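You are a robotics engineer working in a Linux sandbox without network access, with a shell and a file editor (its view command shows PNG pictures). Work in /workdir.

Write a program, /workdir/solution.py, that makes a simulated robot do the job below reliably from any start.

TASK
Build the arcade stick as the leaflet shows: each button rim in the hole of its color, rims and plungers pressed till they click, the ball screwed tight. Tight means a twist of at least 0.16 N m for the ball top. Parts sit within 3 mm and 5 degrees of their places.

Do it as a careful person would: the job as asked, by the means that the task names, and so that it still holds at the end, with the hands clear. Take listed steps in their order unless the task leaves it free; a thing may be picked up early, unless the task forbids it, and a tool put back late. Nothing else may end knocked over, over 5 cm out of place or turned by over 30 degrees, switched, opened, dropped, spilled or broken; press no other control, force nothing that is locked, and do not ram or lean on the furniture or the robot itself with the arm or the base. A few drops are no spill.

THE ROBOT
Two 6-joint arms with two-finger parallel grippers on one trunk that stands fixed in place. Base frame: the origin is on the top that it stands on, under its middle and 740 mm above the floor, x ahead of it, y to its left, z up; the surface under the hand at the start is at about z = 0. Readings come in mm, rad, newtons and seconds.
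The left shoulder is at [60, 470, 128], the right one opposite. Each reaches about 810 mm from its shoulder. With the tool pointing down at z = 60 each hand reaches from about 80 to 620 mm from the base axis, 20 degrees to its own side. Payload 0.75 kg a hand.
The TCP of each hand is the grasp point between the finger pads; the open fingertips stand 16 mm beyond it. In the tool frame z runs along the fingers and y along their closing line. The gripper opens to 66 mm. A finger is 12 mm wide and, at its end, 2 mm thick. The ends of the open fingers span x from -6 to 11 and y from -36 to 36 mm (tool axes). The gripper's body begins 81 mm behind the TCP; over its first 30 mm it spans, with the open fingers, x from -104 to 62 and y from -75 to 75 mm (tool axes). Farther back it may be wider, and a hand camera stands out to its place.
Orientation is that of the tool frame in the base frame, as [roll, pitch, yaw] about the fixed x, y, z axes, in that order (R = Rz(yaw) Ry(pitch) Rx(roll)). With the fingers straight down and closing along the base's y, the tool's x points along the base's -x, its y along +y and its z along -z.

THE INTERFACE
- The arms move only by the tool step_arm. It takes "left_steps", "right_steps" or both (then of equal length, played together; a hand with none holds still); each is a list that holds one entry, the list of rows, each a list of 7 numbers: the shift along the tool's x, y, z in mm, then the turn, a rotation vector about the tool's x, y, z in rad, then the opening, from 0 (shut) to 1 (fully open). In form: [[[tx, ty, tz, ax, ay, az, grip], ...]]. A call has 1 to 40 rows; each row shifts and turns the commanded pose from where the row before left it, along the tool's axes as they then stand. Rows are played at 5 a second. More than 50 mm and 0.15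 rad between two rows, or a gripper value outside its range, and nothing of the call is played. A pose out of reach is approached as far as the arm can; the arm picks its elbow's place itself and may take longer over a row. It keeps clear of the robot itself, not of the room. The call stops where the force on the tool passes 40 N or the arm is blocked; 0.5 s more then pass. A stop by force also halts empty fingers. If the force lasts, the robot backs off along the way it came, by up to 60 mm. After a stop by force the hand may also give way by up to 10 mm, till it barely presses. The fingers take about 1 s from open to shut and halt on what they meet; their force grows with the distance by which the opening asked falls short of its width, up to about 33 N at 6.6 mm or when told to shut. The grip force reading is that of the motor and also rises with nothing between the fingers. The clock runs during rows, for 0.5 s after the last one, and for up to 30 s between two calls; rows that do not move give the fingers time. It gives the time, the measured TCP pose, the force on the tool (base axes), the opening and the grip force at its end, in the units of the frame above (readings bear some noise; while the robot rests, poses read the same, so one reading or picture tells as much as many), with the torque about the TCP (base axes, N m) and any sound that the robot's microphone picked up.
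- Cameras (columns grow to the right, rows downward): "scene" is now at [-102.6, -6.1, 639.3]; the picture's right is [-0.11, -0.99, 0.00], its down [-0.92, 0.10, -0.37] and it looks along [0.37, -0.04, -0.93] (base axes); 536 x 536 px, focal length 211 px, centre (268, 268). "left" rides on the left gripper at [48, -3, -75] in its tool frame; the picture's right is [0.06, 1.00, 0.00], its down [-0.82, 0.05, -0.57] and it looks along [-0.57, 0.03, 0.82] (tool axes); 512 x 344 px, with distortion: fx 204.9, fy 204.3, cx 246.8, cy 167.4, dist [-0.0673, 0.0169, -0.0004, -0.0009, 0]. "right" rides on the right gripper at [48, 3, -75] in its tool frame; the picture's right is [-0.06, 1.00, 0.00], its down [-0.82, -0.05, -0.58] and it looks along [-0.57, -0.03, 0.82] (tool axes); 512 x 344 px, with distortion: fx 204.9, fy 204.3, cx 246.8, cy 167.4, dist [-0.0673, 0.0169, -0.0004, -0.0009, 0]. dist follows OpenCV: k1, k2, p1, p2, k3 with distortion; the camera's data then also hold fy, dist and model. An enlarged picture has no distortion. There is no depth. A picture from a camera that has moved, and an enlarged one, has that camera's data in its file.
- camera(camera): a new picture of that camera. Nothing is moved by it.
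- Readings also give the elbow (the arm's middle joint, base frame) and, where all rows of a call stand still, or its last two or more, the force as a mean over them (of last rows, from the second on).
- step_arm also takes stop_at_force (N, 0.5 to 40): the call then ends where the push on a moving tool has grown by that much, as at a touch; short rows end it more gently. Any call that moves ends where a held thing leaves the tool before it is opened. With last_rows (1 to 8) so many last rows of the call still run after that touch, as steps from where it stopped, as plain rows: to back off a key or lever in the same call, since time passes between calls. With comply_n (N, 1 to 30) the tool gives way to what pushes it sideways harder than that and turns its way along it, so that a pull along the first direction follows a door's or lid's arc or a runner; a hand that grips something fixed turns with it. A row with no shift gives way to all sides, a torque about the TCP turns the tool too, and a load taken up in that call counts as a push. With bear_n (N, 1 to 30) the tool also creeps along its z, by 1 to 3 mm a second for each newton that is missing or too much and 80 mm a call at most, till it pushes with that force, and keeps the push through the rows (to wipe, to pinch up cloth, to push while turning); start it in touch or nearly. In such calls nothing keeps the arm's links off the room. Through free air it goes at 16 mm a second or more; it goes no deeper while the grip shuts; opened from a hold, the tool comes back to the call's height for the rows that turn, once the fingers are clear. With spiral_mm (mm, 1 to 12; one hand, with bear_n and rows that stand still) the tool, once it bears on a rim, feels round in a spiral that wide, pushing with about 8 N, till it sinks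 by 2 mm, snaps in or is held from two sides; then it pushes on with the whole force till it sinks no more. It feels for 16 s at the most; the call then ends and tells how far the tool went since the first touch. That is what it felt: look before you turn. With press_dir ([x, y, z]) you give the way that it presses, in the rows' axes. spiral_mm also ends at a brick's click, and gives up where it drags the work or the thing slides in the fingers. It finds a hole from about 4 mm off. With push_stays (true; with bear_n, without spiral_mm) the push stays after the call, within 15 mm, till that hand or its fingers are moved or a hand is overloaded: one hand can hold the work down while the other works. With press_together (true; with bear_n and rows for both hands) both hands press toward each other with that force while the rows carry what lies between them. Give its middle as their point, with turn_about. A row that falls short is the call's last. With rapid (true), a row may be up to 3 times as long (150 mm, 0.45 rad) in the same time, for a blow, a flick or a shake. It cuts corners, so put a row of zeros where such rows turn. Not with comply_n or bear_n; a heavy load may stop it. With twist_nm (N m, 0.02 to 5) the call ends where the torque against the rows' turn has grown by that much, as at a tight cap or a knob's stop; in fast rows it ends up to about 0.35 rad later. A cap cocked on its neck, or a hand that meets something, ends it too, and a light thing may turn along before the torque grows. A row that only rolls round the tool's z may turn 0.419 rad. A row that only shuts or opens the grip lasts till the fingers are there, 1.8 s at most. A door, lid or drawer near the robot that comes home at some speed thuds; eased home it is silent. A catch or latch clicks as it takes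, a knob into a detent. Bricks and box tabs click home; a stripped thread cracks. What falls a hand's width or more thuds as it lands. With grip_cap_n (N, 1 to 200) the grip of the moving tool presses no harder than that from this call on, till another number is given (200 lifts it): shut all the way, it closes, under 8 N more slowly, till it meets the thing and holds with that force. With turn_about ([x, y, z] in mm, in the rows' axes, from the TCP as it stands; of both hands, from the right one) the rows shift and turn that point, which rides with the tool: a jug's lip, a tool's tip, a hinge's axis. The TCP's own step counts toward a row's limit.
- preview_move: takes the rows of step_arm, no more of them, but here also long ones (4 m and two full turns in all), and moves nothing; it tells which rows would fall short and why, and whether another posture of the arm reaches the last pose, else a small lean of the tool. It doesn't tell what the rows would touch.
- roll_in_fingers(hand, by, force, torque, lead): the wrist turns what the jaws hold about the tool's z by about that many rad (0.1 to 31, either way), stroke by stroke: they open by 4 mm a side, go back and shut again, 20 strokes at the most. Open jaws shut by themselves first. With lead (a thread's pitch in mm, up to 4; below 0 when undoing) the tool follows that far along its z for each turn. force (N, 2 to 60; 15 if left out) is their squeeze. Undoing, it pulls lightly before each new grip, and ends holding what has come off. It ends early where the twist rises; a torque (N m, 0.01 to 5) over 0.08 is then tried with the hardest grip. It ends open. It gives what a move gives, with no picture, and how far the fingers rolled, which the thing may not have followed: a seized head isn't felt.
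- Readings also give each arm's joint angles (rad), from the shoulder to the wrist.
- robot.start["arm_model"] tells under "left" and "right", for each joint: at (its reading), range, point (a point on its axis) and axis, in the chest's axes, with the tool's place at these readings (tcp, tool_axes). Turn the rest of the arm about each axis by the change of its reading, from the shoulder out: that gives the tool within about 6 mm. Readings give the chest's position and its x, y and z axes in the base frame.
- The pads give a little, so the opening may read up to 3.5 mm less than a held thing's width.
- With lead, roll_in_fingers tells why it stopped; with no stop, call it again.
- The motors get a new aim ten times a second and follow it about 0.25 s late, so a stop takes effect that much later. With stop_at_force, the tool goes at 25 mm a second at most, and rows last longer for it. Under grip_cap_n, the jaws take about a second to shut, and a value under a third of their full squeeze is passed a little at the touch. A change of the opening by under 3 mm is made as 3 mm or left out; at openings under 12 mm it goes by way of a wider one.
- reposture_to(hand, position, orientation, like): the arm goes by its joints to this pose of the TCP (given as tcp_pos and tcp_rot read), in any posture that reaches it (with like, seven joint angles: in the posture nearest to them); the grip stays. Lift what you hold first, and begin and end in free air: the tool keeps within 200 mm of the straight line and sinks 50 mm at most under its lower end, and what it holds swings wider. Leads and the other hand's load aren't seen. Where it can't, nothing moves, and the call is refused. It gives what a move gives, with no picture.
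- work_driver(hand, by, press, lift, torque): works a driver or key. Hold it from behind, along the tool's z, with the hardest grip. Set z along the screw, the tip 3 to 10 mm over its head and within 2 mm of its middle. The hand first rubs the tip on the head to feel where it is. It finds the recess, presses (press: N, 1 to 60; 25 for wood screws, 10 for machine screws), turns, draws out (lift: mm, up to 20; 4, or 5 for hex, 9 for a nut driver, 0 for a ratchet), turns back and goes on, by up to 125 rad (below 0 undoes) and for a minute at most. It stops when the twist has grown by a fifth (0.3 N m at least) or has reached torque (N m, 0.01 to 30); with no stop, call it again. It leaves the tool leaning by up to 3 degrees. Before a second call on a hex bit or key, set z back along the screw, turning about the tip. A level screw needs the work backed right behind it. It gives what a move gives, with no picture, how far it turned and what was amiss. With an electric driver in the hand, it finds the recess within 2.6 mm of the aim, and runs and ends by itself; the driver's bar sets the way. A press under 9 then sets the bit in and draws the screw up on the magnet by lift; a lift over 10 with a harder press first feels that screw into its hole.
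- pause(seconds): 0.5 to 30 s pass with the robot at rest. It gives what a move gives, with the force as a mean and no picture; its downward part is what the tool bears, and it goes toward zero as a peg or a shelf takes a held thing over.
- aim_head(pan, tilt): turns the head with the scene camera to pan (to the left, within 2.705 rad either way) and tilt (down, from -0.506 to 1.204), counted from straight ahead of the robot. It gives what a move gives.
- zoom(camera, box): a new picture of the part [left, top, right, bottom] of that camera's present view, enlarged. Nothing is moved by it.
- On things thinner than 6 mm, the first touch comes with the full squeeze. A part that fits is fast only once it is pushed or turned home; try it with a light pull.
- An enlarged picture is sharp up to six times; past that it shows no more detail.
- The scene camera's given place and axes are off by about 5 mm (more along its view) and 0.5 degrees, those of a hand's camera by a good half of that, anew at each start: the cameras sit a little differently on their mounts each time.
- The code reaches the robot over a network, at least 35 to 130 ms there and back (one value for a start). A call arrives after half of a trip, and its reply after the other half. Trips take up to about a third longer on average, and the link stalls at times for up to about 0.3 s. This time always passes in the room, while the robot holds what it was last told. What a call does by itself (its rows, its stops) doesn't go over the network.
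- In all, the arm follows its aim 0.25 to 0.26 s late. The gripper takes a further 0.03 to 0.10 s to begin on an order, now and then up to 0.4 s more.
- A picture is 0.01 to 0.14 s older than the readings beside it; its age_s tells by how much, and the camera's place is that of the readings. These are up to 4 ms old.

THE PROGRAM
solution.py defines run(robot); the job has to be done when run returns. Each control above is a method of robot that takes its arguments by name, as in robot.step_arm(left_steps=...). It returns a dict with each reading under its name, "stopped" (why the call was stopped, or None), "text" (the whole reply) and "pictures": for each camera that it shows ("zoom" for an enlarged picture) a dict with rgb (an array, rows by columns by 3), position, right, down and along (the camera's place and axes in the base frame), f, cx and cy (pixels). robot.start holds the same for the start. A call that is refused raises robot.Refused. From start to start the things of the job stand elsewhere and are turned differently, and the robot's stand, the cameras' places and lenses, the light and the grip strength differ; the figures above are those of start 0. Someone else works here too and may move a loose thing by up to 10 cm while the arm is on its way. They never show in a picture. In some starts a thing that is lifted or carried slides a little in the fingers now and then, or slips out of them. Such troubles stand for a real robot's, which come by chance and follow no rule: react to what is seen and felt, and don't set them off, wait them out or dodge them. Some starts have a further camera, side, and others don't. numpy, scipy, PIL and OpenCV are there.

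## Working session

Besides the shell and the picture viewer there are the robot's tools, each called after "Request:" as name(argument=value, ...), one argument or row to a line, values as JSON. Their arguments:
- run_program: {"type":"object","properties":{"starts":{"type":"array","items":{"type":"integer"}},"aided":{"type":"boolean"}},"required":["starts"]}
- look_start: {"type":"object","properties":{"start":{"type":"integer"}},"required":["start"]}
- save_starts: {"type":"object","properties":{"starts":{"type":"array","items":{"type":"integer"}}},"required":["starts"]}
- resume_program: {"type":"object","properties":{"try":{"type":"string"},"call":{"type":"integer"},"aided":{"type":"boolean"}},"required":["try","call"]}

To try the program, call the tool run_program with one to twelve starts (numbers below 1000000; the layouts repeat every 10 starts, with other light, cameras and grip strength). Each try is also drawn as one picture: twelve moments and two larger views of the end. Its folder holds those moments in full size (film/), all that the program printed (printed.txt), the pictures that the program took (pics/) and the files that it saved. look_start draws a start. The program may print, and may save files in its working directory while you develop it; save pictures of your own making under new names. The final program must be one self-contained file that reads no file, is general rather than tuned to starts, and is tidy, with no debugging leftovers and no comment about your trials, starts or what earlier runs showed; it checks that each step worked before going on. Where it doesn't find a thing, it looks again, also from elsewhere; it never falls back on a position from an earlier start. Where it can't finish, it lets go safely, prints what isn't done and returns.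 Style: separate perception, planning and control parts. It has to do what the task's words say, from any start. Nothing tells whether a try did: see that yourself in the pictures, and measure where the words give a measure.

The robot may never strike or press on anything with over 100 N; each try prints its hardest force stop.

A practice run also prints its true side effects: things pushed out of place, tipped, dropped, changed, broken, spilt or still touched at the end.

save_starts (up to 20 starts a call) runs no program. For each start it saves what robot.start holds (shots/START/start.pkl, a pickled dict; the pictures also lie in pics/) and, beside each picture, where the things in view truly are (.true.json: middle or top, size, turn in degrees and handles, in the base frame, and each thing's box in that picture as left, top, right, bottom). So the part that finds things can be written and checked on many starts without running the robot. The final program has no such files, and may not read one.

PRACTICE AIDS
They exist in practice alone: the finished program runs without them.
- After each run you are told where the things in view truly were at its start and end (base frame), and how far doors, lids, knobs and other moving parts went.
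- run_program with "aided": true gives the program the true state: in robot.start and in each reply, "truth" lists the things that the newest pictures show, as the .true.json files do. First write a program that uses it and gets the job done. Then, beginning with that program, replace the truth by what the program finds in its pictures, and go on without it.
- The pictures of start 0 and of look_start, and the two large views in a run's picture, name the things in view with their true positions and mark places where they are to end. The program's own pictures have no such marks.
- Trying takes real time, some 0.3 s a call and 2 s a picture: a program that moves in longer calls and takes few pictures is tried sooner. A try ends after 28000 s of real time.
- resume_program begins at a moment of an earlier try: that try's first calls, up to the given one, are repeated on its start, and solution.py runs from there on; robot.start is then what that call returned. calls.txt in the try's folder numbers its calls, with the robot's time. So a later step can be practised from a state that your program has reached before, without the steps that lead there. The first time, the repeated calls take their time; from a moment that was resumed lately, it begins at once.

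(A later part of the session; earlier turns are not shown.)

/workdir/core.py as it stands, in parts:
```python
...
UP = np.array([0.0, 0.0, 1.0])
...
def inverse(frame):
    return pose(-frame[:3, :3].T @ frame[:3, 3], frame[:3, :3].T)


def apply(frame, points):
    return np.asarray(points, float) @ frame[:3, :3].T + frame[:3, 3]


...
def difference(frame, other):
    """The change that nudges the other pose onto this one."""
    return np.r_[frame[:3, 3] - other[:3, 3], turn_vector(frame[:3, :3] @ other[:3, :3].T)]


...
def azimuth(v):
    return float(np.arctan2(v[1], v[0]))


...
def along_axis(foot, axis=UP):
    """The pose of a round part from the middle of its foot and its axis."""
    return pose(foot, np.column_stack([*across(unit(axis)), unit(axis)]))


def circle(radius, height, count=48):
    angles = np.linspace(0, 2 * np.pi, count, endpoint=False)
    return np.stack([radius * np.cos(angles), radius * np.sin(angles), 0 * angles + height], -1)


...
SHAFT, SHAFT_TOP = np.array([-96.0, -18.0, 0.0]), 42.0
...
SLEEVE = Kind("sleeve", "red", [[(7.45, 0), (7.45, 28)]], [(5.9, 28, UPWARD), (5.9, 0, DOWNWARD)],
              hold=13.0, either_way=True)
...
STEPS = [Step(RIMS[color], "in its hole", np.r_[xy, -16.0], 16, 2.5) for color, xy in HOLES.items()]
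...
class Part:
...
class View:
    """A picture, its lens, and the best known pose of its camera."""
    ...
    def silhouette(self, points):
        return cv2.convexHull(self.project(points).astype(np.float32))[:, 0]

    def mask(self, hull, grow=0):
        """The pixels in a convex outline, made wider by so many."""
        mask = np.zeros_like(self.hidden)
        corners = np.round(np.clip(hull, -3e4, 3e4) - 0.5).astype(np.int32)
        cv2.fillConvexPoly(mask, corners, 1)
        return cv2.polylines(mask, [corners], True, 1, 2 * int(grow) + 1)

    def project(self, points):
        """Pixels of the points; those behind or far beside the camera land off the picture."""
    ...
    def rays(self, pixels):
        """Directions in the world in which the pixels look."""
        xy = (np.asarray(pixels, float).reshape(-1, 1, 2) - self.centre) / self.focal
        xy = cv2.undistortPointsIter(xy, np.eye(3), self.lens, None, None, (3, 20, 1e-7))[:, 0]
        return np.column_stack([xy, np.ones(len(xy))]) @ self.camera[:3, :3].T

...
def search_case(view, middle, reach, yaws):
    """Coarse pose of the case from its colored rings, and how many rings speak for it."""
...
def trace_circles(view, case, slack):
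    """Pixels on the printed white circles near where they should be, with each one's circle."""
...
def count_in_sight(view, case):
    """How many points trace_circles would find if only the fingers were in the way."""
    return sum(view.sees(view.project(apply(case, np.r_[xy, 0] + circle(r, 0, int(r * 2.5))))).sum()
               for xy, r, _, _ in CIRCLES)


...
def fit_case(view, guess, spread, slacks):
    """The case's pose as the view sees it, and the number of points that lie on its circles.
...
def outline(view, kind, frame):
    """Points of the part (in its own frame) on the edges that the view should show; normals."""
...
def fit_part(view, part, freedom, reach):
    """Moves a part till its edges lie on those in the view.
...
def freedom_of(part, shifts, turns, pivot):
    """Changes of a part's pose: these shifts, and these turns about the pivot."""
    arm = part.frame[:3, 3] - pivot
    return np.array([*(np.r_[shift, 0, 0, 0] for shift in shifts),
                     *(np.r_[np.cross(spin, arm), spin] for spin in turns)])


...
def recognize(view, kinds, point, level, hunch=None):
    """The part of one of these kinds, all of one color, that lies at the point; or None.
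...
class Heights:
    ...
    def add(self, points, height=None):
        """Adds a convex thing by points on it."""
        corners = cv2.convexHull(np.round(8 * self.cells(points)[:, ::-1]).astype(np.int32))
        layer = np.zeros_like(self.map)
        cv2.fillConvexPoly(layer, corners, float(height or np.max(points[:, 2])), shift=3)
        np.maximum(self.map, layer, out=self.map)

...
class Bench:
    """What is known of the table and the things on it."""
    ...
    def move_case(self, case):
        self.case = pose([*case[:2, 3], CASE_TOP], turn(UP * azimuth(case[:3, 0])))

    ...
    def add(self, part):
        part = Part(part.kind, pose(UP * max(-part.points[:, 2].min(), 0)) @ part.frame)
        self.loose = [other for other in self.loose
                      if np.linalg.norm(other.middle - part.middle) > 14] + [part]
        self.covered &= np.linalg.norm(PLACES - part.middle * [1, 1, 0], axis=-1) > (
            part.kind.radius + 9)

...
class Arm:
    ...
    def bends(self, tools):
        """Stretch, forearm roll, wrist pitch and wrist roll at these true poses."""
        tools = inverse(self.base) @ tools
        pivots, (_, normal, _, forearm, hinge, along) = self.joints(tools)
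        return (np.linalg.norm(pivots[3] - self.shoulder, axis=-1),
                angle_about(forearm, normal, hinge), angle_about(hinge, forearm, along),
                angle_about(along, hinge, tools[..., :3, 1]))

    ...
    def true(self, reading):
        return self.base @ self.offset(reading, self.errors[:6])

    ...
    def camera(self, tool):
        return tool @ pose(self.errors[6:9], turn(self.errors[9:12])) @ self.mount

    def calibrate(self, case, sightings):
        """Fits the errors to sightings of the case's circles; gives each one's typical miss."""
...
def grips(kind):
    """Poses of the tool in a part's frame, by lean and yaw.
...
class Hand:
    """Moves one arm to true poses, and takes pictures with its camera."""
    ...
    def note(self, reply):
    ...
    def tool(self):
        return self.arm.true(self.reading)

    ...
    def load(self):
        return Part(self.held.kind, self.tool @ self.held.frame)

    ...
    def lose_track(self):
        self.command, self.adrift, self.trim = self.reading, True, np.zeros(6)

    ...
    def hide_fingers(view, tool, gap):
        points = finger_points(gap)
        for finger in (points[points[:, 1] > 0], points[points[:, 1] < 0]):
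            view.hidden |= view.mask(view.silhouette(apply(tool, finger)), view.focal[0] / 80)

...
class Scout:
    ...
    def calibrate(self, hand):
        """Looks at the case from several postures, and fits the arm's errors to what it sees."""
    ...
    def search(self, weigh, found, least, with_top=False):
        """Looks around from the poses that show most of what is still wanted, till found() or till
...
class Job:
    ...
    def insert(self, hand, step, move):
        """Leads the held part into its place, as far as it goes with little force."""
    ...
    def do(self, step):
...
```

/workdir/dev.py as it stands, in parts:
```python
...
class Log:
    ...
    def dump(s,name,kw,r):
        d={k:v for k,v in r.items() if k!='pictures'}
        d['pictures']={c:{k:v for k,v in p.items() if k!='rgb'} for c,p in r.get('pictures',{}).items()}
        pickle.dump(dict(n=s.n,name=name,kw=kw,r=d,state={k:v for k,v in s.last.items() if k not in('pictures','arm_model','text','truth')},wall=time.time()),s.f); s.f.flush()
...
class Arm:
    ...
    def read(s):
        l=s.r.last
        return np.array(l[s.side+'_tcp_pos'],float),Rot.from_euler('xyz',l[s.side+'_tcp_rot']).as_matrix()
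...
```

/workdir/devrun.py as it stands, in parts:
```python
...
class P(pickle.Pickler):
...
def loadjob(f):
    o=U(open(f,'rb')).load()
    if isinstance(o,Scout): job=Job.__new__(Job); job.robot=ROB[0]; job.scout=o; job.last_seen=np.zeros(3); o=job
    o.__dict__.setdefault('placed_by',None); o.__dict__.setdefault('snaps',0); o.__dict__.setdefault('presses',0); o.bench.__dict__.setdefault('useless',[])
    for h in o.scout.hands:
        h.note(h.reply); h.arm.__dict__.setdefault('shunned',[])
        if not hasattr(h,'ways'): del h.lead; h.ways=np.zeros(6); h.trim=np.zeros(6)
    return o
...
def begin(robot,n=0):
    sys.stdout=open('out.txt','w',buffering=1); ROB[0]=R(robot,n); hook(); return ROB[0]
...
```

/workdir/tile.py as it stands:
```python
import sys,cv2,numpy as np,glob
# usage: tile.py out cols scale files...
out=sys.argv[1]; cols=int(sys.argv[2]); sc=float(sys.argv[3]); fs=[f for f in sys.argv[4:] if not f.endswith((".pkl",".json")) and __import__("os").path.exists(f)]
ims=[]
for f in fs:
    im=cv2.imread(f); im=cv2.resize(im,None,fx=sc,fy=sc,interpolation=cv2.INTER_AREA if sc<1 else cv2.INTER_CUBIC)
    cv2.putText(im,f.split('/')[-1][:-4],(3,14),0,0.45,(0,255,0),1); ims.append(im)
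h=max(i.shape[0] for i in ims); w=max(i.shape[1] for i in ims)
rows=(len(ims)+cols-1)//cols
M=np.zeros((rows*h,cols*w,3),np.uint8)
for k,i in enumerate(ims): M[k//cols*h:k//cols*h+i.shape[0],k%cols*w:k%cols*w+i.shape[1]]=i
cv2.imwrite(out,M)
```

```bash
cd /workdir && cat > t_replay.py <<'E'
import sys,glob,re,json,cv2,numpy as np,pickle
import devrun
from core import *
np.set_printoptions(suppress=True,precision=1,linewidth=170)
DEG=devrun.DEG
d='runs/041_start137'
fs=sorted(glob.glob(d+'/pics/*_zoom.png'),key=lambda f:int(re.search(r'(\d+)_zoom',f).group(1)))
z=[int(c[0]) for c in (l.split() for l in open(d+'/calls.txt')) if c[3]=='zoom']
F=dict(zip(z,fs))
job=devrun.loadjob('runs/043_start137/st/153.pkl')
hand=job.scout.hands[1]; arm=hand.arm
def pic(f):
    p=json.load(open(f[:-4]+'.json')); p['rgb']=cv2.imread(f)[:,:,::-1]; return View(p)
def look(n,width):
    view=pic(F[n]); view.reading=view.camera@inverse(arm.mount); view.camera=arm.camera(arm.true(view.reading))
    Hand.hide_fingers(view,arm.true(view.reading),width); return view
case=search_case(pic(d+'/pics/047_scene.png'),(270,0),260,np.radians(np.arange(0,360,2)))[0]
print(case[:3,3])
arm.errors=0*arm.errors; sight=[]
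for n in range(78,107,4):
    view=look(n,66); yaws=azimuth(case[:3,0])+np.radians(np.arange(-10,11,2))
    seen,_=search_case(view,case[:2,3],60,yaws)
    seen,count=fit_case(view,seen,[15]*3+[0.08]*3,(6,5,4,3,2,1.5,1,1))
    px,ow=trace_circles(view,seen,1.0); sight.append((view.reading,view.rays(px)@view.camera[:3,:3],ow)); m=arm.calibrate(case,sight)
e=arm.errors; print(np.round(m,2).tolist(),np.degrees(e[:6]),e[6:9],e[12:15])
bench=Bench(case)
def see(n,w,held=None):
    view=look(n,w)
    if held: view.hidden|=view.mask(view.silhouette(held.points))
    c,count=fit_case(view,bench.case,(3,3,1.5,.008,.008,.02),(4.5,3,2,1))
    print(n,'count',count,count_in_sight(view,c),'moved',difference(c,bench.case)*DEG,'shaft top',apply(c,SHAFT+UP*42),'tool',arm.true(view.reading)[:3,3]); bench.move_case(c); return view,c
if __name__=='__main__':
  for n in z:
    if 1000<n<1095:
        b=bench.case; view=look(n,22)
        if np.linalg.norm(view.camera[:2,3]-case[:2,3])<170: 
            c,count=fit_case(view,bench.case,(3,3,1.5,.008,.008,.02),(4.5,3,2,1))
            if count>100: print(n,count,difference(c,bench.case)*DEG); bench.move_case(c)
  for n in (1138,1142,1158,1181,1185,1193):
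    view,c=see(n,13 if n>1170 else 36)
    im=np.ascontiguousarray(view.rgb.astype(np.uint8)[:,:,::-1])
    for u in view.project(apply(c,np.vstack([SHAFT+circle(33.5,0),SHAFT+circle(4,42,12)]))): cv2.circle(im,tuple(int(x) for x in u),2,(0,255,0),-1)
    cv2.imwrite(f'/tmp/r{n}.png',im)
E
python3 t_replay.py && python3 tile.py a.png 3 0.7 /tmp/r11{38,42,58,81,85,93}.png
```

```text
[322.  50.  52.]
[0.14, 0.09, 0.09, 0.09, 0.08, 0.12, 0.14, 0.08] [ 0.2  0.7 -0.7 -2.2  0.2 -2.3] [-3.4 -0.5  5.8] [-7.8  0.9 -0.7]
1002 169 [-0.   0.3 -0.2 -0.   0.1  0. ]
1016 147 [-0.2 -0.2 -0.3 -0.   0.1  0. ]
1020 176 [-0.1  0.4 -0.1 -0.   0.1  0. ]
1034 169 [ 0.3 -0.2 -0.4 -0.1  0.1 -0. ]
1062 108 [-0.3 -0.1  0.1 -0.4 -0.1 -0.1]
1066 111 [ 0.3 -0.2  0.1 -0.4 -0.   0. ]
1138 count 58 99 moved [  2.5   7.4 -13.5   0.6  -0.6  -1.7] shaft top [322.5 154.7  81.5] tool [316.1 159.7 130.4]
1142 count 56 95 moved [ -1.2  -0.2 -13.1  -0.5  -0.4  -0.1] shaft top [321.6 155.2  80. ] tool [321.1 156.9 113.1]
1158 count 62 82 moved [  1.3   0.1 -12.7   0.   -1.4   0.4] shaft top [321.6 155.   81.3] tool [323.1 155.9 121.9]
1181 count 0 57 moved [0. 0. 0. 0. 0. 0.] shaft top [322.6 155.   94. ] tool [301.  131.  140.7]
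1185 count 0 64 moved [0. 0. 0. 0. 0. 0.] shaft top [322.6 155.   94. ] tool [303.7 132.2 114.1]
1193 count 44 47 moved [-0.7 -1.8  0.4 -0.1  0.  -0. ] shaft top [322.  153.2  94.3] tool [304.  132.4 154.1]
```

View /workdir/a.png

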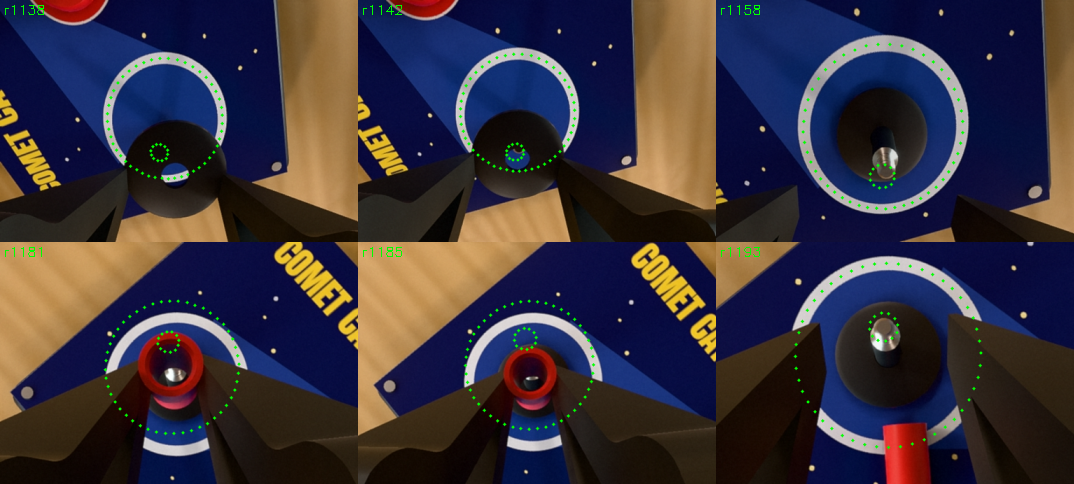

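```bash
cd /workdir && cat > t_replay.py <<'E'
import sys,glob,re,json,cv2,numpy as np,pickle
import devrun
from core import *
np.set_printoptions(suppress=True,precision=1,linewidth=170)
DEG=devrun.DEG
d='runs/041_start137'
fs=sorted(glob.glob(d+'/pics/*_zoom.png'),key=lambda f:int(re.search(r'(\d+)_zoom',f).group(1)))
z=[int(c[0]) for c in (l.split() for l in open(d+'/calls.txt')) if c[3]=='zoom']
F=dict(zip(z,fs))
job=devrun.loadjob('runs/043_start137/st/153.pkl')
arms=job.scout.arms
def pic(f):
    p=json.load(open(f[:-4]+'.json')); p['rgb']=cv2.imread(f)[:,:,::-1]; return View(p)
def look(arm,n,width):
    view=pic(F[n]); view.reading=view.camera@inverse(arm.mount); view.camera=arm.camera(arm.true(view.reading))
    Hand.hide_fingers(view,arm.true(view.reading),width); return view
case=search_case(pic(d+'/pics/047_scene.png'),(270,0),260,np.radians(np.arange(0,360,2)))[0]
print(case[:3,3],apply(case,SHAFT))
for arm,ns in zip(arms,(range(44,73,4),range(78,107,4))):
  arm.errors=0*arm.errors; sight=[]
  for n in ns:
    view=look(arm,n,66); yaws=azimuth(case[:3,0])+np.radians(np.arange(-10,11,2))
    seen,_=search_case(view,case[:2,3],60,yaws)
    seen,count=fit_case(view,seen,[15]*3+[0.08]*3,(6,5,4,3,2,1.5,1,1))
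    px,ow=trace_circles(view,seen,1.0); sight.append((view.reading,view.rays(px)@view.camera[:3,:3],ow)); m=arm.calibrate(case,sight)
  e=arm.errors; print(np.round(m,2).tolist(),np.degrees(e[:6]),e[6:9],e[12:15])
bench=Bench(case)
def see(arm,n,w,held=None,slacks=(4.5,3,2,1)):
    view=look(arm,n,w)
    if held: view.hidden|=view.mask(view.silhouette(held.points))
    c,count=fit_case(view,bench.case,(3,3,1.5,.008,.008,.02),slacks)
    t=arm.true(view.reading)
    print(n,'count',count,count_in_sight(view,c),'moved',difference(c,bench.case)*DEG,'shaft top',apply(c,SHAFT+UP*42),'tool',t[:3,3],np.array(arm.bends(t))*[1,57.3,57.3,57.3]); bench.move_case(c); return view,c
if __name__=='__main__':
  for n in (1138,1142,1158,1181,1185,1193):
    view,c=see(arms[int(n>1170)],n,13 if 1170<n<1190 else 36,slacks=(9,7,4.5,3,2,1))
    im=np.ascontiguousarray(view.rgb.astype(np.uint8)[:,:,::-1])
    for u in view.project(apply(c,np.vstack([SHAFT+circle(33.5,0),SHAFT+circle(4,42,12)]))): cv2.circle(im,tuple(int(x) for x in u),2,(0,255,0),-1)
    cv2.imwrite(f'/tmp/r{n}.png',im)
  for n in (1180,1181,1184,1185): print(open(F[n][:-4]+'.json').read())
E
python3 t_replay.py && python3 tile.py a.png 3 0.7 /tmp/r11{38,42,58,81,85,93}.png
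```

```text
[322.  50.  52.] [317.5 147.6  52. ]
[0.06, 0.05, 0.1, 0.13, 0.11, 0.09, 0.07, 0.06] [ 0.2 -0.2  0.  -2.5 -0.2 -2.9] [-0.6 -1.8 -1.8] [2.9 1.5 0.6]
[0.14, 0.09, 0.09, 0.09, 0.08, 0.12, 0.14, 0.08] [ 0.2  0.7 -0.7 -2.2  0.2 -2.3] [-3.4 -0.5  5.8] [-7.8  0.9 -0.7]
1138 count 70 98 moved [ 0.4  0.1 -0.6  0.4 -0.1  0.1] shaft top [317.6 147.4  94. ] tool [317.  156.5 137.3] [ 455.3    0.2   75.5 -111.5]
1142 count 63 95 moved [-0.1  0.  -0.6  0.3 -0.1  0. ] shaft top [317.5 147.6  93.8] tool [322.  153.8 119.9] [ 453.9    0.6   73.4 -111.4]
1158 count 83 83 moved [ 0.  -0.2 -0.   0.2 -0.1 -0. ] shaft top [317.6 147.4  94.3] tool [324.1 152.8 128.7] [ 458.     0.4   74.5 -110.9]
1181 count 48 47 moved [-2.6 -0.2  0.   0.1 -0.  -1.5] shaft top [317.7 147.4  94.2] tool [301.  131.  140.7] [ 568.2  -20.7   55.4 -144.4]
1185 count 51 51 moved [-0.2  0.1 -0.2  0.1 -0.   0. ] shaft top [317.4 147.5  94. ] tool [303.7 132.2 114.1] [ 566.4  -18.6   53.4 -146.9]
1193 count 44 87 moved [ 4.6  5.6 -0.4  0.3 -0.2  0. ] shaft top [321.8 152.9  94.1] tool [304.  132.4 154.1] [ 573.7  -18.6   57.5 -147.6]
{"position": [304.5, 119.9, 231.5], "right": [0.6273, -0.7734, -0.0911], "down": [-0.7774, -0.6288, -0.0148], "along": [-0.0459, 0.0801, -0.9958], "f": 1081.4, "cx": 243.9, "cy": 345.9, "age_s": 0.041}
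{"position": [304.7, 119.7, 231.7], "right": [0.627, -0.7735, -0.0923], "down": [-0.7777, -0.6284, -0.0163], "along": [-0.0454, 0.082, -0.9956], "f": 490.3, "cx": 246.0, "cy": 271.1, "age_s": 0.037}
{"position": [309.5, 122.9, 205.6], "right": [0.6486, -0.7559, -0.0894], "down": [-0.758, -0.6521, 0.0134], "along": [-0.0684, 0.059, -0.9959], "f": 1117.5, "cx": 246.1, "cy": 357.3, "age_s": 0.046}
{"position": [309.5, 123.0, 205.6], "right": [0.6488, -0.7558, -0.0895], "down": [-0.7579, -0.6522, 0.0135], "along": [-0.0685, 0.0591, -0.9959], "f": 395.8, "cx": 247.4, "cy": 265.7, "age_s": 0.052}
```

View /workdir/a.png

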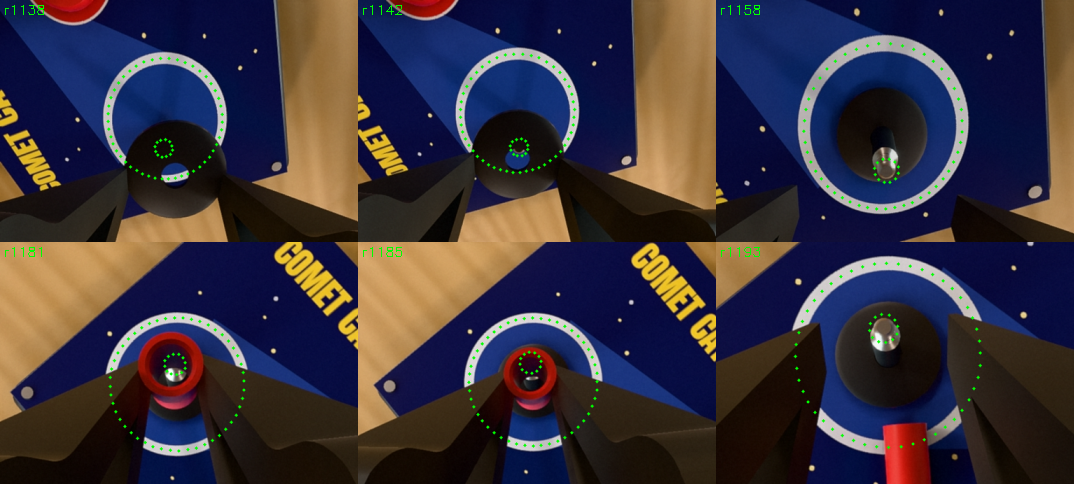

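```bash
cd /workdir && cat > t_replay2.py <<'E'
from t_replay import *
arm=arms[1]
for n in (1180,1184):
    view=look(arm,n,13); tool=arm.true(view.reading)
    lean=np.arcsin(np.linalg.norm(tool[:2,2])); print('lean',np.degrees(lean),'tool',tool[:3,3], 'y up',tool[2,1])
    for li in np.where(abs(LEANS-lean)<0.15)[0]:
        held=Part(SLEEVE,inverse(grips(SLEEVE)[li,0])); held=Part(SLEEVE,along_axis(held.frame[:3,3],held.frame[:3,2]))
        load=Part(SLEEVE,tool@held.frame); x,y,zz=tool[:3,:3].T
        print(' nominal',np.degrees(LEANS[li]),'foot',load.frame[:3,3],load.frame[:3,2]*57.3)
        for slid in (1,2.5,5):
            fr=freedom_of(load,[2*slid*x,0.8*y,1.5*slid*zz],[0.05*slid*y],apply(tool,PINCH))
            p,sh=fit_part(view,load,fr,1+3*slid); print('   slid',slid,round(sh,2),'foot',p.frame[:3,3],p.frame[:3,2]*57.3,'held',(inverse(tool)@p.frame)[:3,3])
            if slid==1:
                im=np.ascontiguousarray(view.rgb.astype(np.uint8)[:,:,::-1])
                for q,c in ((load,(255,0,255)),(p,(0,255,0))):
                    for u in view.project(apply(q.frame,outline(view,q.kind,q.frame)[0])): cv2.circle(im,tuple(int(x) for x in u),2,c,-1)
                cv2.imwrite(f'/tmp/s{n}_{li}.png',im)
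E
rm -f /tmp/s11*; python3 t_replay2.py | tail -n +4; python3 tile.py a.png 3 0.9 /tmp/s11*.png
```

```text
lean 37.16330803595 tool [300.8 131.  140.5] y up 0.007111468666816856
 nominal 29.999999999999996 foot [320.9 150.3 125.9] [-38.1 -36.5  22.2]
   slid 1 0.6 foot [320.8 150.1 127. ] [-37.9 -36.3  23.1] held [13.9  0.1 27.4]
   slid 2.5 0.61 foot [320.8 150.  129. ] [-38.1 -36.5  22.4] held [15.1  0.1 25.8]
   slid 5 0.58 foot [320.5 149.9 129.7] [-37.6 -36.   24. ] held [15.3  0.1 25.1]
 nominal 37.5 foot [321.7 151.1 128.2] [-39.9 -38.3  15.2]
   slid 1 0.52 foot [321.4 150.8 125.2] [-39.6 -38.   16.5] held [13.6 -0.  29.4]
   slid 2.5 0.59 foot [320.7 150.1 129.1] [-38.1 -36.5  22.4] held [15.2  0.  25.8]
   slid 5 0.52 foot [327.  157.2 130.2] [-41.1 -39.7  -4. ] held [23.3 -0.7 30.5]
 nominal 45.0 foot [322.1 151.5 130.7] [-40.9 -39.3   7.8]
   slid 1 0.49 foot [320.6 151.4 130.7] [-40.8 -39.2   9.1] held [16.8 -1.  25. ]
   slid 2.5 0.68 foot [320.9 150.1 128.5] [-38.  -36.3  22.8] held [14.8  0.1 26.3]
   slid 5 0.56 foot [322.4 152.6 120.5] [-39.9 -38.3  14.9] held [12.3 -0.7 34.3]
lean 35.4421456059488 tool [303.7 132.1 114.1] y up 0.007213999303699969
 nominal 29.999999999999996 foot [322.9 151.7  98.7] [-36.5 -37.2  23.8]
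   slid 1 0.56 foot [322.9 151.6 100.5] [-36.4 -37.1  24.2] held [14.4  0.  26.9]
   slid 2.5 0.67 foot [323.  151.7 112. ] [-37.5 -38.3  20.2] held [21.2  0.1 17.6]
   slid 5 0.61 foot [322.9 151.7 110.7] [-37.4 -38.1  20.9] held [20.4  0.1 18.7]
 nominal 37.5 foot [323.7 152.5 101. ] [-38.3 -39.1  16.8]
   slid 1 0.51 foot [323.4 152.2 100.3] [-38.1 -38.9  17.7] held [14.9  0.  27.5]
   slid 2.5 0.6 foot [322.8 151.7 102.3] [-36.6 -37.3  23.5] held [15.5 -0.  25.5]
   slid 5 0.65 foot [323.  151.7 112.1] [-37.6 -38.3  20.1] held [21.2  0.1 17.6]
```

View /workdir/a.png

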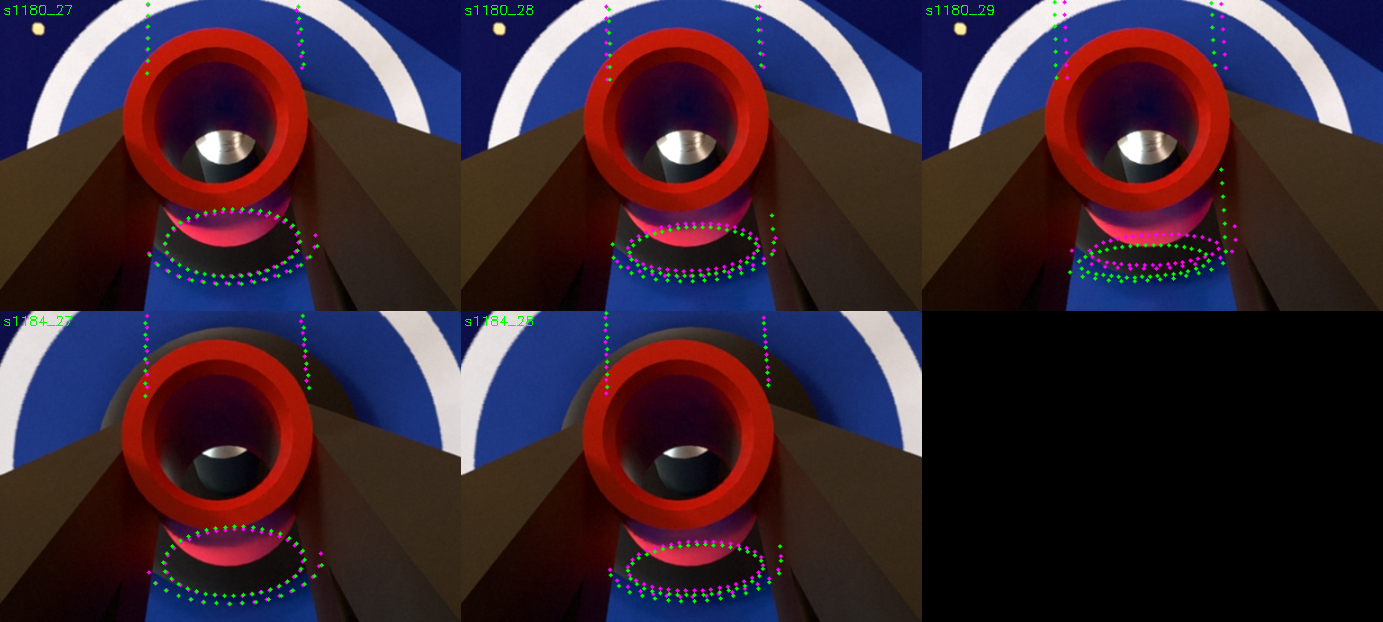

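```bash
cd /workdir && sed -i 's/lean=np.arcsin(/lean=-np.arcsin(/; s/<0.15)\[0\]/<0.1)[0]/; s/if slid==1:/if 1:/; s/_{li}.png/_{li}_{slid}.png/' t_replay2.py && rm -f /tmp/s11*; python3 t_replay2.py | tail -n +4; python3 tile.py a.png 3 0.9 /tmp/s11*.png
```

```text
lean -37.16330803595 tool [300.8 131.  140.5] y up 0.007111468666816856
 nominal -37.5 foot [308.3 138.  114.1] [-0.   0.5 57.3]
   slid 1 0.99 foot [308.7 139.3 117.3] [-0.3  0.2 57.3] held [-4.8 -0.7 25.4]
   slid 2.5 0.99 foot [308.7 139.4 117.1] [-0.3  0.3 57.3] held [-4.9 -0.7 25.5]
   slid 5 0.99 foot [308.7 139.4 117.2] [-0.4  0.2 57.3] held [-4.8 -0.7 25.5]
lean -35.4421456059488 tool [303.7 132.1 114.1] y up 0.007213999303699969
 nominal -37.5 foot [310.5 138.8  87.4] [ 1.1  1.8 57.3]
   slid 1 0.99 foot [310.8 140.2  90.5] [ 0.9  1.6 57.3] held [-4.9 -0.6 25.4]
   slid 2.5 0.99 foot [310.8 140.2  90.6] [ 0.9  1.5 57.3] held [-4.8 -0.7 25.3]
   slid 5 0.99 foot [310.8 140.2  90.7] [ 0.9  1.5 57.3] held [-4.8 -0.7 25.3]
 nominal -29.999999999999996 foot [312.2 140.6  87.7] [-4.1 -3.6 57. ]
   slid 1 1.0 foot [313.7 143.1  89.6] [-4.8 -4.3 56.9] held [-2.  -0.7 28.6]
   slid 2.5 1.0 foot [313.5 142.9  89.7] [-4.4 -3.9 57. ] held [-2.3 -0.7 28.3]
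   slid 5 1.0 foot [311.  140.3  90.6] [ 0.6  1.2 57.3] held [-4.7 -0.6 25.5]
```

View /workdir/a.png

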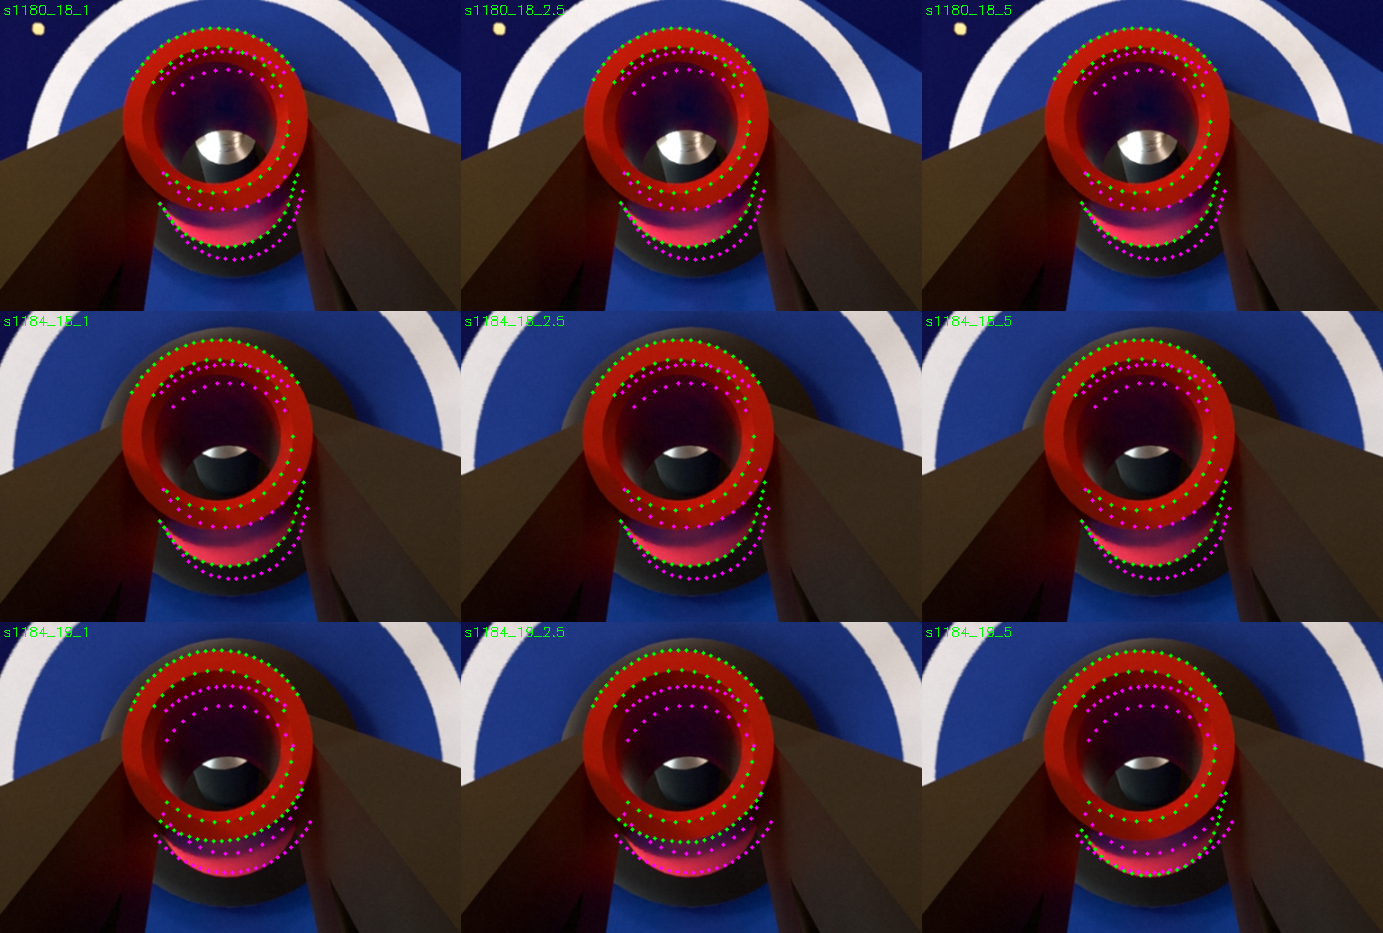

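```bash
cd /workdir && cat > t_replay3.py <<'E'
from t_replay import *
import t_replay
j=devrun.loadjob('runs/043_start137/st/999.pkl')
print(len(j.bench.done),[(p.kind.name,p.middle) for p in j.bench.loose])
for a,b in zip(j.scout.arms,arms): a.errors=b.errors.copy()
j.bench.case=case
v=look(arms[1],1167,40); print(arms[1].true(v.reading)[:3,3])
sl=[p for p in j.bench.loose if p.kind is SLEEVE][0]
s=recognize(v,[SLEEVE],sl.middle,0.0,sl); print(s.middle); j.bench.add(s)
j.scout.hands[0].gap=46
devrun.P(open('/workdir/st137.pkl','wb')).dump(j)
E
python3 t_replay3.py | tail -3
cat > solution.py <<'E'
import sys; sys.path.insert(0,'/workdir')
from devrun import *
def run(robot):
    r=begin(robot,1158)
    try:
        job=loadjob('/workdir/st137.pkl')
        for h in job.scout.hands:
            h.note(robot.start); h.lose_track(); h.gap=h.width
        job.do(STEPS[17])
    except Exception: traceback.print_exc(file=sys.stdout)
E
sed -n 1155,1160p runs/041_start137/calls.txt
```

```text
16 [('sleeve', array([ 519.6, -293.9,   14. ])), ('dust cover', array([ 427.3, -225.3,   10.2])), ('ball', array([ 155.1, -355. ,   16.3]))]
[ 515.1 -306.    63.7]
[ 521.5 -293.7   14.3]
1155 1341.6 s step_arm
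1156 1342.6 s step_arm
1157 1344.7 s step_arm
1158 1344.8 s zoom
1159 1346.2 s step_arm
1160 1346.5 s preview_move
```

```bash
cd /workdir && sed -i "s/^j.scout.hands\[0\].gap=46/j.bench.done.append(STEPS[16]); j.bench.loose=[p for p in j.bench.loose if p.kind is not COVER]/" t_replay3.py && python3 t_replay3.py | tail -1
```

```text
[ 521.5 -293.7   14.3]
```

Request:
resume_program(
  try="041_start137",
  call=1158,
)

```text
start 137: the program ran to its end; ended at 1345 s after 0 calls; force stops 0; side effects: none; picture: runs/044_start137/film.png
truly, at the start (base frame, mm): arcade stick case middle [280.0, 0.0, 47.0], turned -97.0 degrees; dust cover middle [432.0, -224.0, 15.0], turned -99.0 degrees; shaft sleeve middle [525.0, -288.0, 14.0], turned 21.0 degrees; red button rim middle [154.0, 226.0, 12.0], turned -145.0 degrees; yellow button rim middle [426.0, 266.0, 12.0], turned 106.0 degrees; green button rim middle [264.0, 286.0, 12.0], turned 37.0 degrees; blue button rim middle [366.0, 247.0, 12.0], turned -67.0 degrees; orange button rim middle [406.0, 408.0, 12.0], turned 101.0 degrees; purple button rim middle [554.0, 268.0, 12.0], turned 74.0 degrees; pink button rim middle [429.0, -18.0, 12.0], turned -63.0 degrees; teal button rim middle [456.0, 166.0, 12.0], turned -89.0 degrees; white plunger middle [87.0, -105.0, 11.0], turned 1.0 degrees; white plunger middle [157.0, -242.0, 11.0], turned -80.0 degrees; white plunger middle [130.0, -80.0, 11.0], turned 168.0 degrees; white plunger middle [307.0, -227.0, 11.0], turned -131.0 degrees; white plunger middle [275.0, -351.0, 11.0], turned -81.0 degrees
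truly, at the end (base frame, mm): arcade stick case middle [325.0, 57.0, 47.0], turned -97.0 degrees; dust cover middle [317.0, 151.0, 54.0], turned -46.0 degrees; shaft sleeve middle [525.0, -288.0, 14.0], turned 21.0 degrees; red button rim middle [327.0, 69.0, 48.0], turned -100.0 degrees; yellow button rim middle [330.0, 20.0, 48.0], turned -179.0 degrees; green button rim middle [320.0, -27.0, 48.0], turned 126.0 degrees; blue button rim middle [277.0, 80.0, 48.0], turned -65.0 degrees; orange button rim middle [281.0, 31.0, 48.0], turned 43.0 degrees; purple button rim middle [271.0, -16.0, 48.0], turned -18.0 degrees; pink button rim middle [375.0, -22.0, 48.0], turned -92.0 degrees; teal button rim middle [369.0, -65.0, 48.0], turned -121.0 degrees; white plunger middle [327.0, 69.0, 56.0], turned 30.0 degrees; white plunger middle [277.0, 80.0, 56.0], turned -173.0 degrees; white plunger middle [330.0, 20.0, 56.0], turned -167.0 degrees; white plunger middle [320.0, -27.0, 56.0], turned 134.0 degrees; white plunger middle [271.0, -16.0, 56.0], turned -147.0 degrees
```

```bash
cd /workdir; cut -c1-210 runs/044_start137/out.txt
```

```text
Traceback (most recent call last):
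  File "/workdir/core.py", line 2171, in do
    self.place(step)
    ~~~~~~~~~~^^^^^^
  File "/workdir/core.py", line 2032, in place
    move = self.choose(step)
  File "/workdir/devrun.py", line 28, in g
    r=fn(*a,**k); after(r,*a,**k); return r
  File "/workdir/core.py", line 1911, in choose
    hand.set_gap(opening_for(step.kind, move.spare), relax=False)
    ~~~~~~~~~~~~^^^^^^^^^^^^^^^^^^^^^^^^^^^^^^^^^^^^^^^^^^^^^^^^^
  File "/workdir/devrun.py", line 28, in g
    r=fn(*a,**k); after(r,*a,**k); return r
  File "/workdir/core.py", line 1630, in set_gap
    self.play([self.command])
    ~~~~~~~~~^^^^^^^^^^^^^^^^
  File "/workdir/devrun.py", line 28, in g
    r=fn(*a,**k); after(r,*a,**k); return r
  File "/workdir/core.py", line 1529, in play
    self.note(self.robot.step_arm(**self.steps(some), **options))
              ^^^^^^^^^^^^^^^^^^^
AttributeError: 'NoneType' object has no attribute 'step_arm'

During handling of the above exception, another exception occurred:

Traceback (most recent call last):
  File "solution.py", line 9, in run
    job.do(STEPS[17])
    ~~~~~~^^^^^^^^^^^
  File "/workdir/devrun.py", line 28, in g
    r=fn(*a,**k); after(r,*a,**k); return r
  File "/workdir/core.py", line 2177, in do
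    except (Trouble, self.robot.Refused) as error:
                     ^^^^^^^^^^^^^^^^^^
AttributeError: 'NoneType' object has no attribute 'Refused'
```

```bash
cd /workdir && sed -i 's/        for h in job.scout.hands:/        job.robot=job.scout.robot=r\n        for h in job.scout.hands:\n            h.robot=r/' solution.py && cp solution.py r137.py && cat solution.py
```

```text
import sys; sys.path.insert(0,'/workdir')
from devrun import *
def run(robot):
    r=begin(robot,1158)
    try:
        job=loadjob('/workdir/st137.pkl')
        job.robot=job.scout.robot=r
        for h in job.scout.hands:
            h.robot=r
            h.note(robot.start); h.lose_track(); h.gap=h.width
        job.do(STEPS[17])
    except Exception: traceback.print_exc(file=sys.stdout)
```

Request:
resume_program(
  try="041_start137",
  call=1158,
)

```text
start 137: the program ran to its end; ended at 1404 s after 45 calls; force stops 0; side effects: none; picture: runs/045_start137/film.png
truly, at the start (base frame, mm): arcade stick case middle [280.0, 0.0, 47.0], turned -97.0 degrees; dust cover middle [432.0, -224.0, 15.0], turned -99.0 degrees; shaft sleeve middle [525.0, -288.0, 14.0], turned 21.0 degrees; red button rim middle [154.0, 226.0, 12.0], turned -145.0 degrees; yellow button rim middle [426.0, 266.0, 12.0], turned 106.0 degrees; green button rim middle [264.0, 286.0, 12.0], turned 37.0 degrees; blue button rim middle [366.0, 247.0, 12.0], turned -67.0 degrees; orange button rim middle [406.0, 408.0, 12.0], turned 101.0 degrees; purple button rim middle [554.0, 268.0, 12.0], turned 74.0 degrees; pink button rim middle [429.0, -18.0, 12.0], turned -63.0 degrees; teal button rim middle [456.0, 166.0, 12.0], turned -89.0 degrees; white plunger middle [87.0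, -105.0, 11.0], turned 1.0 degrees; white plunger middle [157.0, -242.0, 11.0], turned -80.0 degrees; white plunger middle [130.0, -80.0, 11.0], turned 168.0 degrees; white plunger middle [307.0, -227.0, 11.0], turned -131.0 degrees; white plunger middle [275.0, -351.0, 11.0], turned -81.0 degrees
truly, at the end (base frame, mm): arcade stick case middle [325.0, 57.0, 47.0], turned -97.0 degrees; dust cover middle [317.0, 151.0, 54.0], turned -46.0 degrees; shaft sleeve middle [317.0, 151.0, 70.0], turned -22.0 degrees; red button rim middle [327.0, 69.0, 48.0], turned -100.0 degrees; yellow button rim middle [330.0, 20.0, 48.0], turned -179.0 degrees; blue button rim middle [277.0, 80.0, 48.0], turned -65.0 degrees; purple button rim middle [271.0, -16.0, 48.0], turned -18.0 degrees; white plunger middle [327.0, 69.0, 56.0], turned 30.0 degrees; white plunger middle [277.0, 80.0, 56.0], turned -173.0 degrees; white plunger middle [330.0, 20.0, 56.0], turned -167.0 degrees; white plunger middle [271.0, -16.0, 56.0], turned -147.0 degrees; ball top middle [159.0, -354.0, 16.0], turned -49.0 degrees; orange bottle hood middle [360.0, 600.0, 24.0], turned -90.0 degrees; teal bottle collar middle [255.0, 600.0, 10.0], turned -90.0 degrees; teal bottle hood middle [360.0, 700.0, 24.0], turned -90.0 degrees; orange bottle collar middle [255.0, 700.0, 10.0], turned -90.0 degrees
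```

```bash
cd /workdir; cut -c1-210 runs/045_start137/out.txt
```

```text
   [1159] gap 30.9 -> 30.7 [ 343.  -470.7  198.1]
 [1162] t=1351/5 move left [352.8 471.5 200. ] off [-0.1 -0.3 -1.4  0.   0.2 -0.1]
== [1165] t=1351/6 sleeve on the shaft from [ 521.5 -293.7   14.3] [0. 0. 1.] arm 1 final cost 8.4 pick z [0.0, 0.61, -0.79] place z [0.43, 0.43, -0.79]
 [1167] t=1358/11 move right [ 515.7 -306.2   78.6] off [ 0.5 -1.3 -0.3 -0.3  0.   0.1]
   [1168] creep z=66.6 [ 0.4 -0.8 -0.3 -0.2 -0.1  0.1] trim [ 0. -0.  0.] F [ 4.3 -1.4  5.3]
  [1169] identify red -> sleeve 0.95 [ 521.4 -293.7   14. ] [0. 0. 1.]
  [1169] recognize fit sleeve 0.99 moved [-0.1 -0.1 -0.2  0.   0.   0. ] mid [ 521.4 -293.7   14.1]
   [1170] creep z=52.3 [ 0.4  0.   0.3 -0.  -0.2  0.1] trim [ 0.  -0.   0.1] F [ 4.2 -0.1  5.4]
   [1171] creep z=40.3 [ 0.  -0.1  0.  -0.  -0.2  0.2] trim [0.  0.  0.1] F [ 4.2 -0.8  6.1]
   [1172] creep z=32.3 [-0.5 -0.3 -1.2 -0.3 -0.  -0.3] trim [-0.   0.1 -0.1] F [-1.  -0.7  3.6]
   [1173] creep z=26.3 [-1.2  0.2 -0.7 -0.   0.4 -0.3] trim [-0.  -0.  -0.1] F [ 4.2 -0.2  4.8]
   [1175] gap 0 -> 13.0 [ 520.2 -304.5   24.7]
   [1176] rise 52.0 [ 519.6 -305.2   76.5]
 [1179] t=1386/40 move right [306.6 131.4 162.3] off [-0.1  0.5 -1.1 -0.2  0.2 -0.1]
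   [1180] creep z=148.3 [-0.4  0.1 -1.1 -0.3  0.2 -0.1] trim [-0.  -0.2  0.3] F [2.9 5.8 6.2]
  [1181] see_held fit sleeve 1.0 moved [ 0.2 -0.   0.3  0.1 -0.1  0. ] mid [314.7 140.7 136.8]
   held [-6.1  0.2 26. ] [ 34.6  -0.  -45.6] w 13.0
  [1182] case 26 of 40 moved [ 5.3  0.7  0.3  0.  -0.1  3.2]
   [1183] creep z=134.7 [-1.2 -0.8 -3.1 -0.2 -0.1 -0.2] trim [-0.1 -0.3  0.2] F [-2.7 -8.3  2.3]
   [1184] creep z=126.7 [-1.3  0.1 -1.3 -0.2 -0.1 -0. ] trim [-0.1 -0.3  0.2] F [-2.5 -8.8  1.8]
  [1185] see_held fit sleeve 0.99 moved [ 0.1 -0.3 -0.1 -0.   0.  -0. ] mid [315.8 146.7 114.9]
   held [-6.2  0.5 26.1] [ 34.7  -0.  -45.6] w 13.0
  [1186] case 29 of 41 moved [ 0.1 -0.1  0.  -0.  -0.  -0. ]
   [1187] creep z=122.5 [-0.4  0.4  0.8  0.1 -0.2 -0.6] trim [-0.1 -0.3  0.2] F [-1.6 -5.5  2.4]
   [1188] creep z=120.0 [ 0.9  0.9  2.5  0.6 -0.4 -1. ] trim [-0.1 -0.2  0.2] F [2.2 4.9 6.7]
   [1189] creep z=120.0 [-1.7 -0.8 -2.  -0.3  0.3 -0.8] trim [-0.1 -0.2  0.2] F [0.8 2.8 3.1]
   [1190] creep z=115.6 [-1.5  0.1  0.4 -0.1  0.2 -0.6] trim [-0.1 -0.2  0.2] F [0.4 0.5 3.9]
   [1191] creep z=113.4 [-0.2 -0.4 -0.9 -0.4  0.1 -1. ] trim [-0.1 -0.3  0.5] F [-3.  -8.2  1.9]
   [1192] creep z=111.5 [-0.   0.  -1.3 -0.2  0.1 -0.9] trim [-0.1 -0.4  0.4] F [1.7 6.8 5.4]
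   [1192] sink rest -1.3
   [1193] creep z=105.0 [-0.3 -0.1 -0.1 -0.2  0.  -0.9] trim [-0.1 -0.4  0.5] F [1.4 8.2 5.9]
   [1194] creep z=99.7 [-0.1  0.1  0.8  0.1 -0.2 -0.8] trim [-0.1 -0.4  0.4] F [1.8 7.  5.3]
   [1195] creep z=95.2 [ 0.1  0.7  2.9  0.2 -0.3 -0.8] trim [-0.1 -0.3  0.6] F [1.1 4.2 6.9]
   [1196] creepT z=92.8 [-0.  -0.3  0.1  0.1 -0.4 -0.6] trim [-0.1 -0.2  0.4] F [2.5 5.  5.5]
   [1197] creepT z=87.6 [-0.1  0.3  0.3  0.1 -0.4 -0.7] trim [-0.1 -0.2  0.4] F [2.1 5.  6.2]
   [1198] creepT z=82.7 [-0.3 -0.2  0.4  0.1 -0.4 -0.7] trim [-0.1 -0.1  0.3] F [1.4 5.9 5.1]
   [1199] creepT z=82.0 [-0.2 -0.5 -0.3  0.1 -0.4 -0.6] trim [-0.1 -0.1  0.2] F [0.9 4.4 5.3]
   [1199] sink rest -0.3
   [1201] gap 22.9 -> 23.0 [308.9 139.8  81.2]
   [1202] rise 52.0 [309.5 139.6 132.8]
  [1203] case 41 of 42 moved [-0.1 -0.   0.6  0.1 -0.  -0. ]
  [1203] see_placed fit sleeve 1.0 moved [-0.1 -0.5  1.4  0.   0.   0. ] mid [317.3 147.2  72.5]
  [1203] PLACED sleeve on the shaft 2.4
SAVED sleeve on the shaft at call 1203
```

```bash
cd /workdir && sed -n 1159,1180p runs/041_start137/calls.txt | tr '\n' ';'; cat > solution.py <<'E'
import sys; sys.path.insert(0,'/workdir')
from devrun import *
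def run(robot):
    job=loadjob('/workdir/st137.pkl'); h=job.scout.hands[1]
    s=robot.start
    print('\n'.join(l for l in s['text'].split('\n') if not l.startswith(('left','chest','head')))); print('STOPPED',s.get('stopped'))
    h.note(s); print(h.tool[:3,3],h.tool[:3,2]*57.3,np.array(h.arm.bends(h.tool))*[1,57.3,57.3,57.3])
    r=robot.preview_move(right_steps=[[[0,0,0,0,0,0,0]]]); print(r['text'])
E
```

```text
1159 1346.2 s step_arm;1160 1346.5 s preview_move;1161 1349.7 s step_arm;1162 1349.9 s preview_move;1163 1350.2 s preview_move;1164 1350.4 s preview_move;1165 1356.6 s step_arm;1166 1357.6 s step_arm;1167 1357.7 s zoom;1168 1359.0 s step_arm;1169 1360.0 s step_arm;1170 1361.1 s step_arm;1171 1361.9 s step_arm;1172 1362.7 s step_arm;1173 1363.9 s step_arm;1174 1366.0 s step_arm;1175 1366.4 s preview_move;1176 1375.0 s step_arm;1177 1383.6 s step_arm;1178 1385.4 s step_arm;1179 1386.7 s step_arm;1180 1386.8 s zoom;
```

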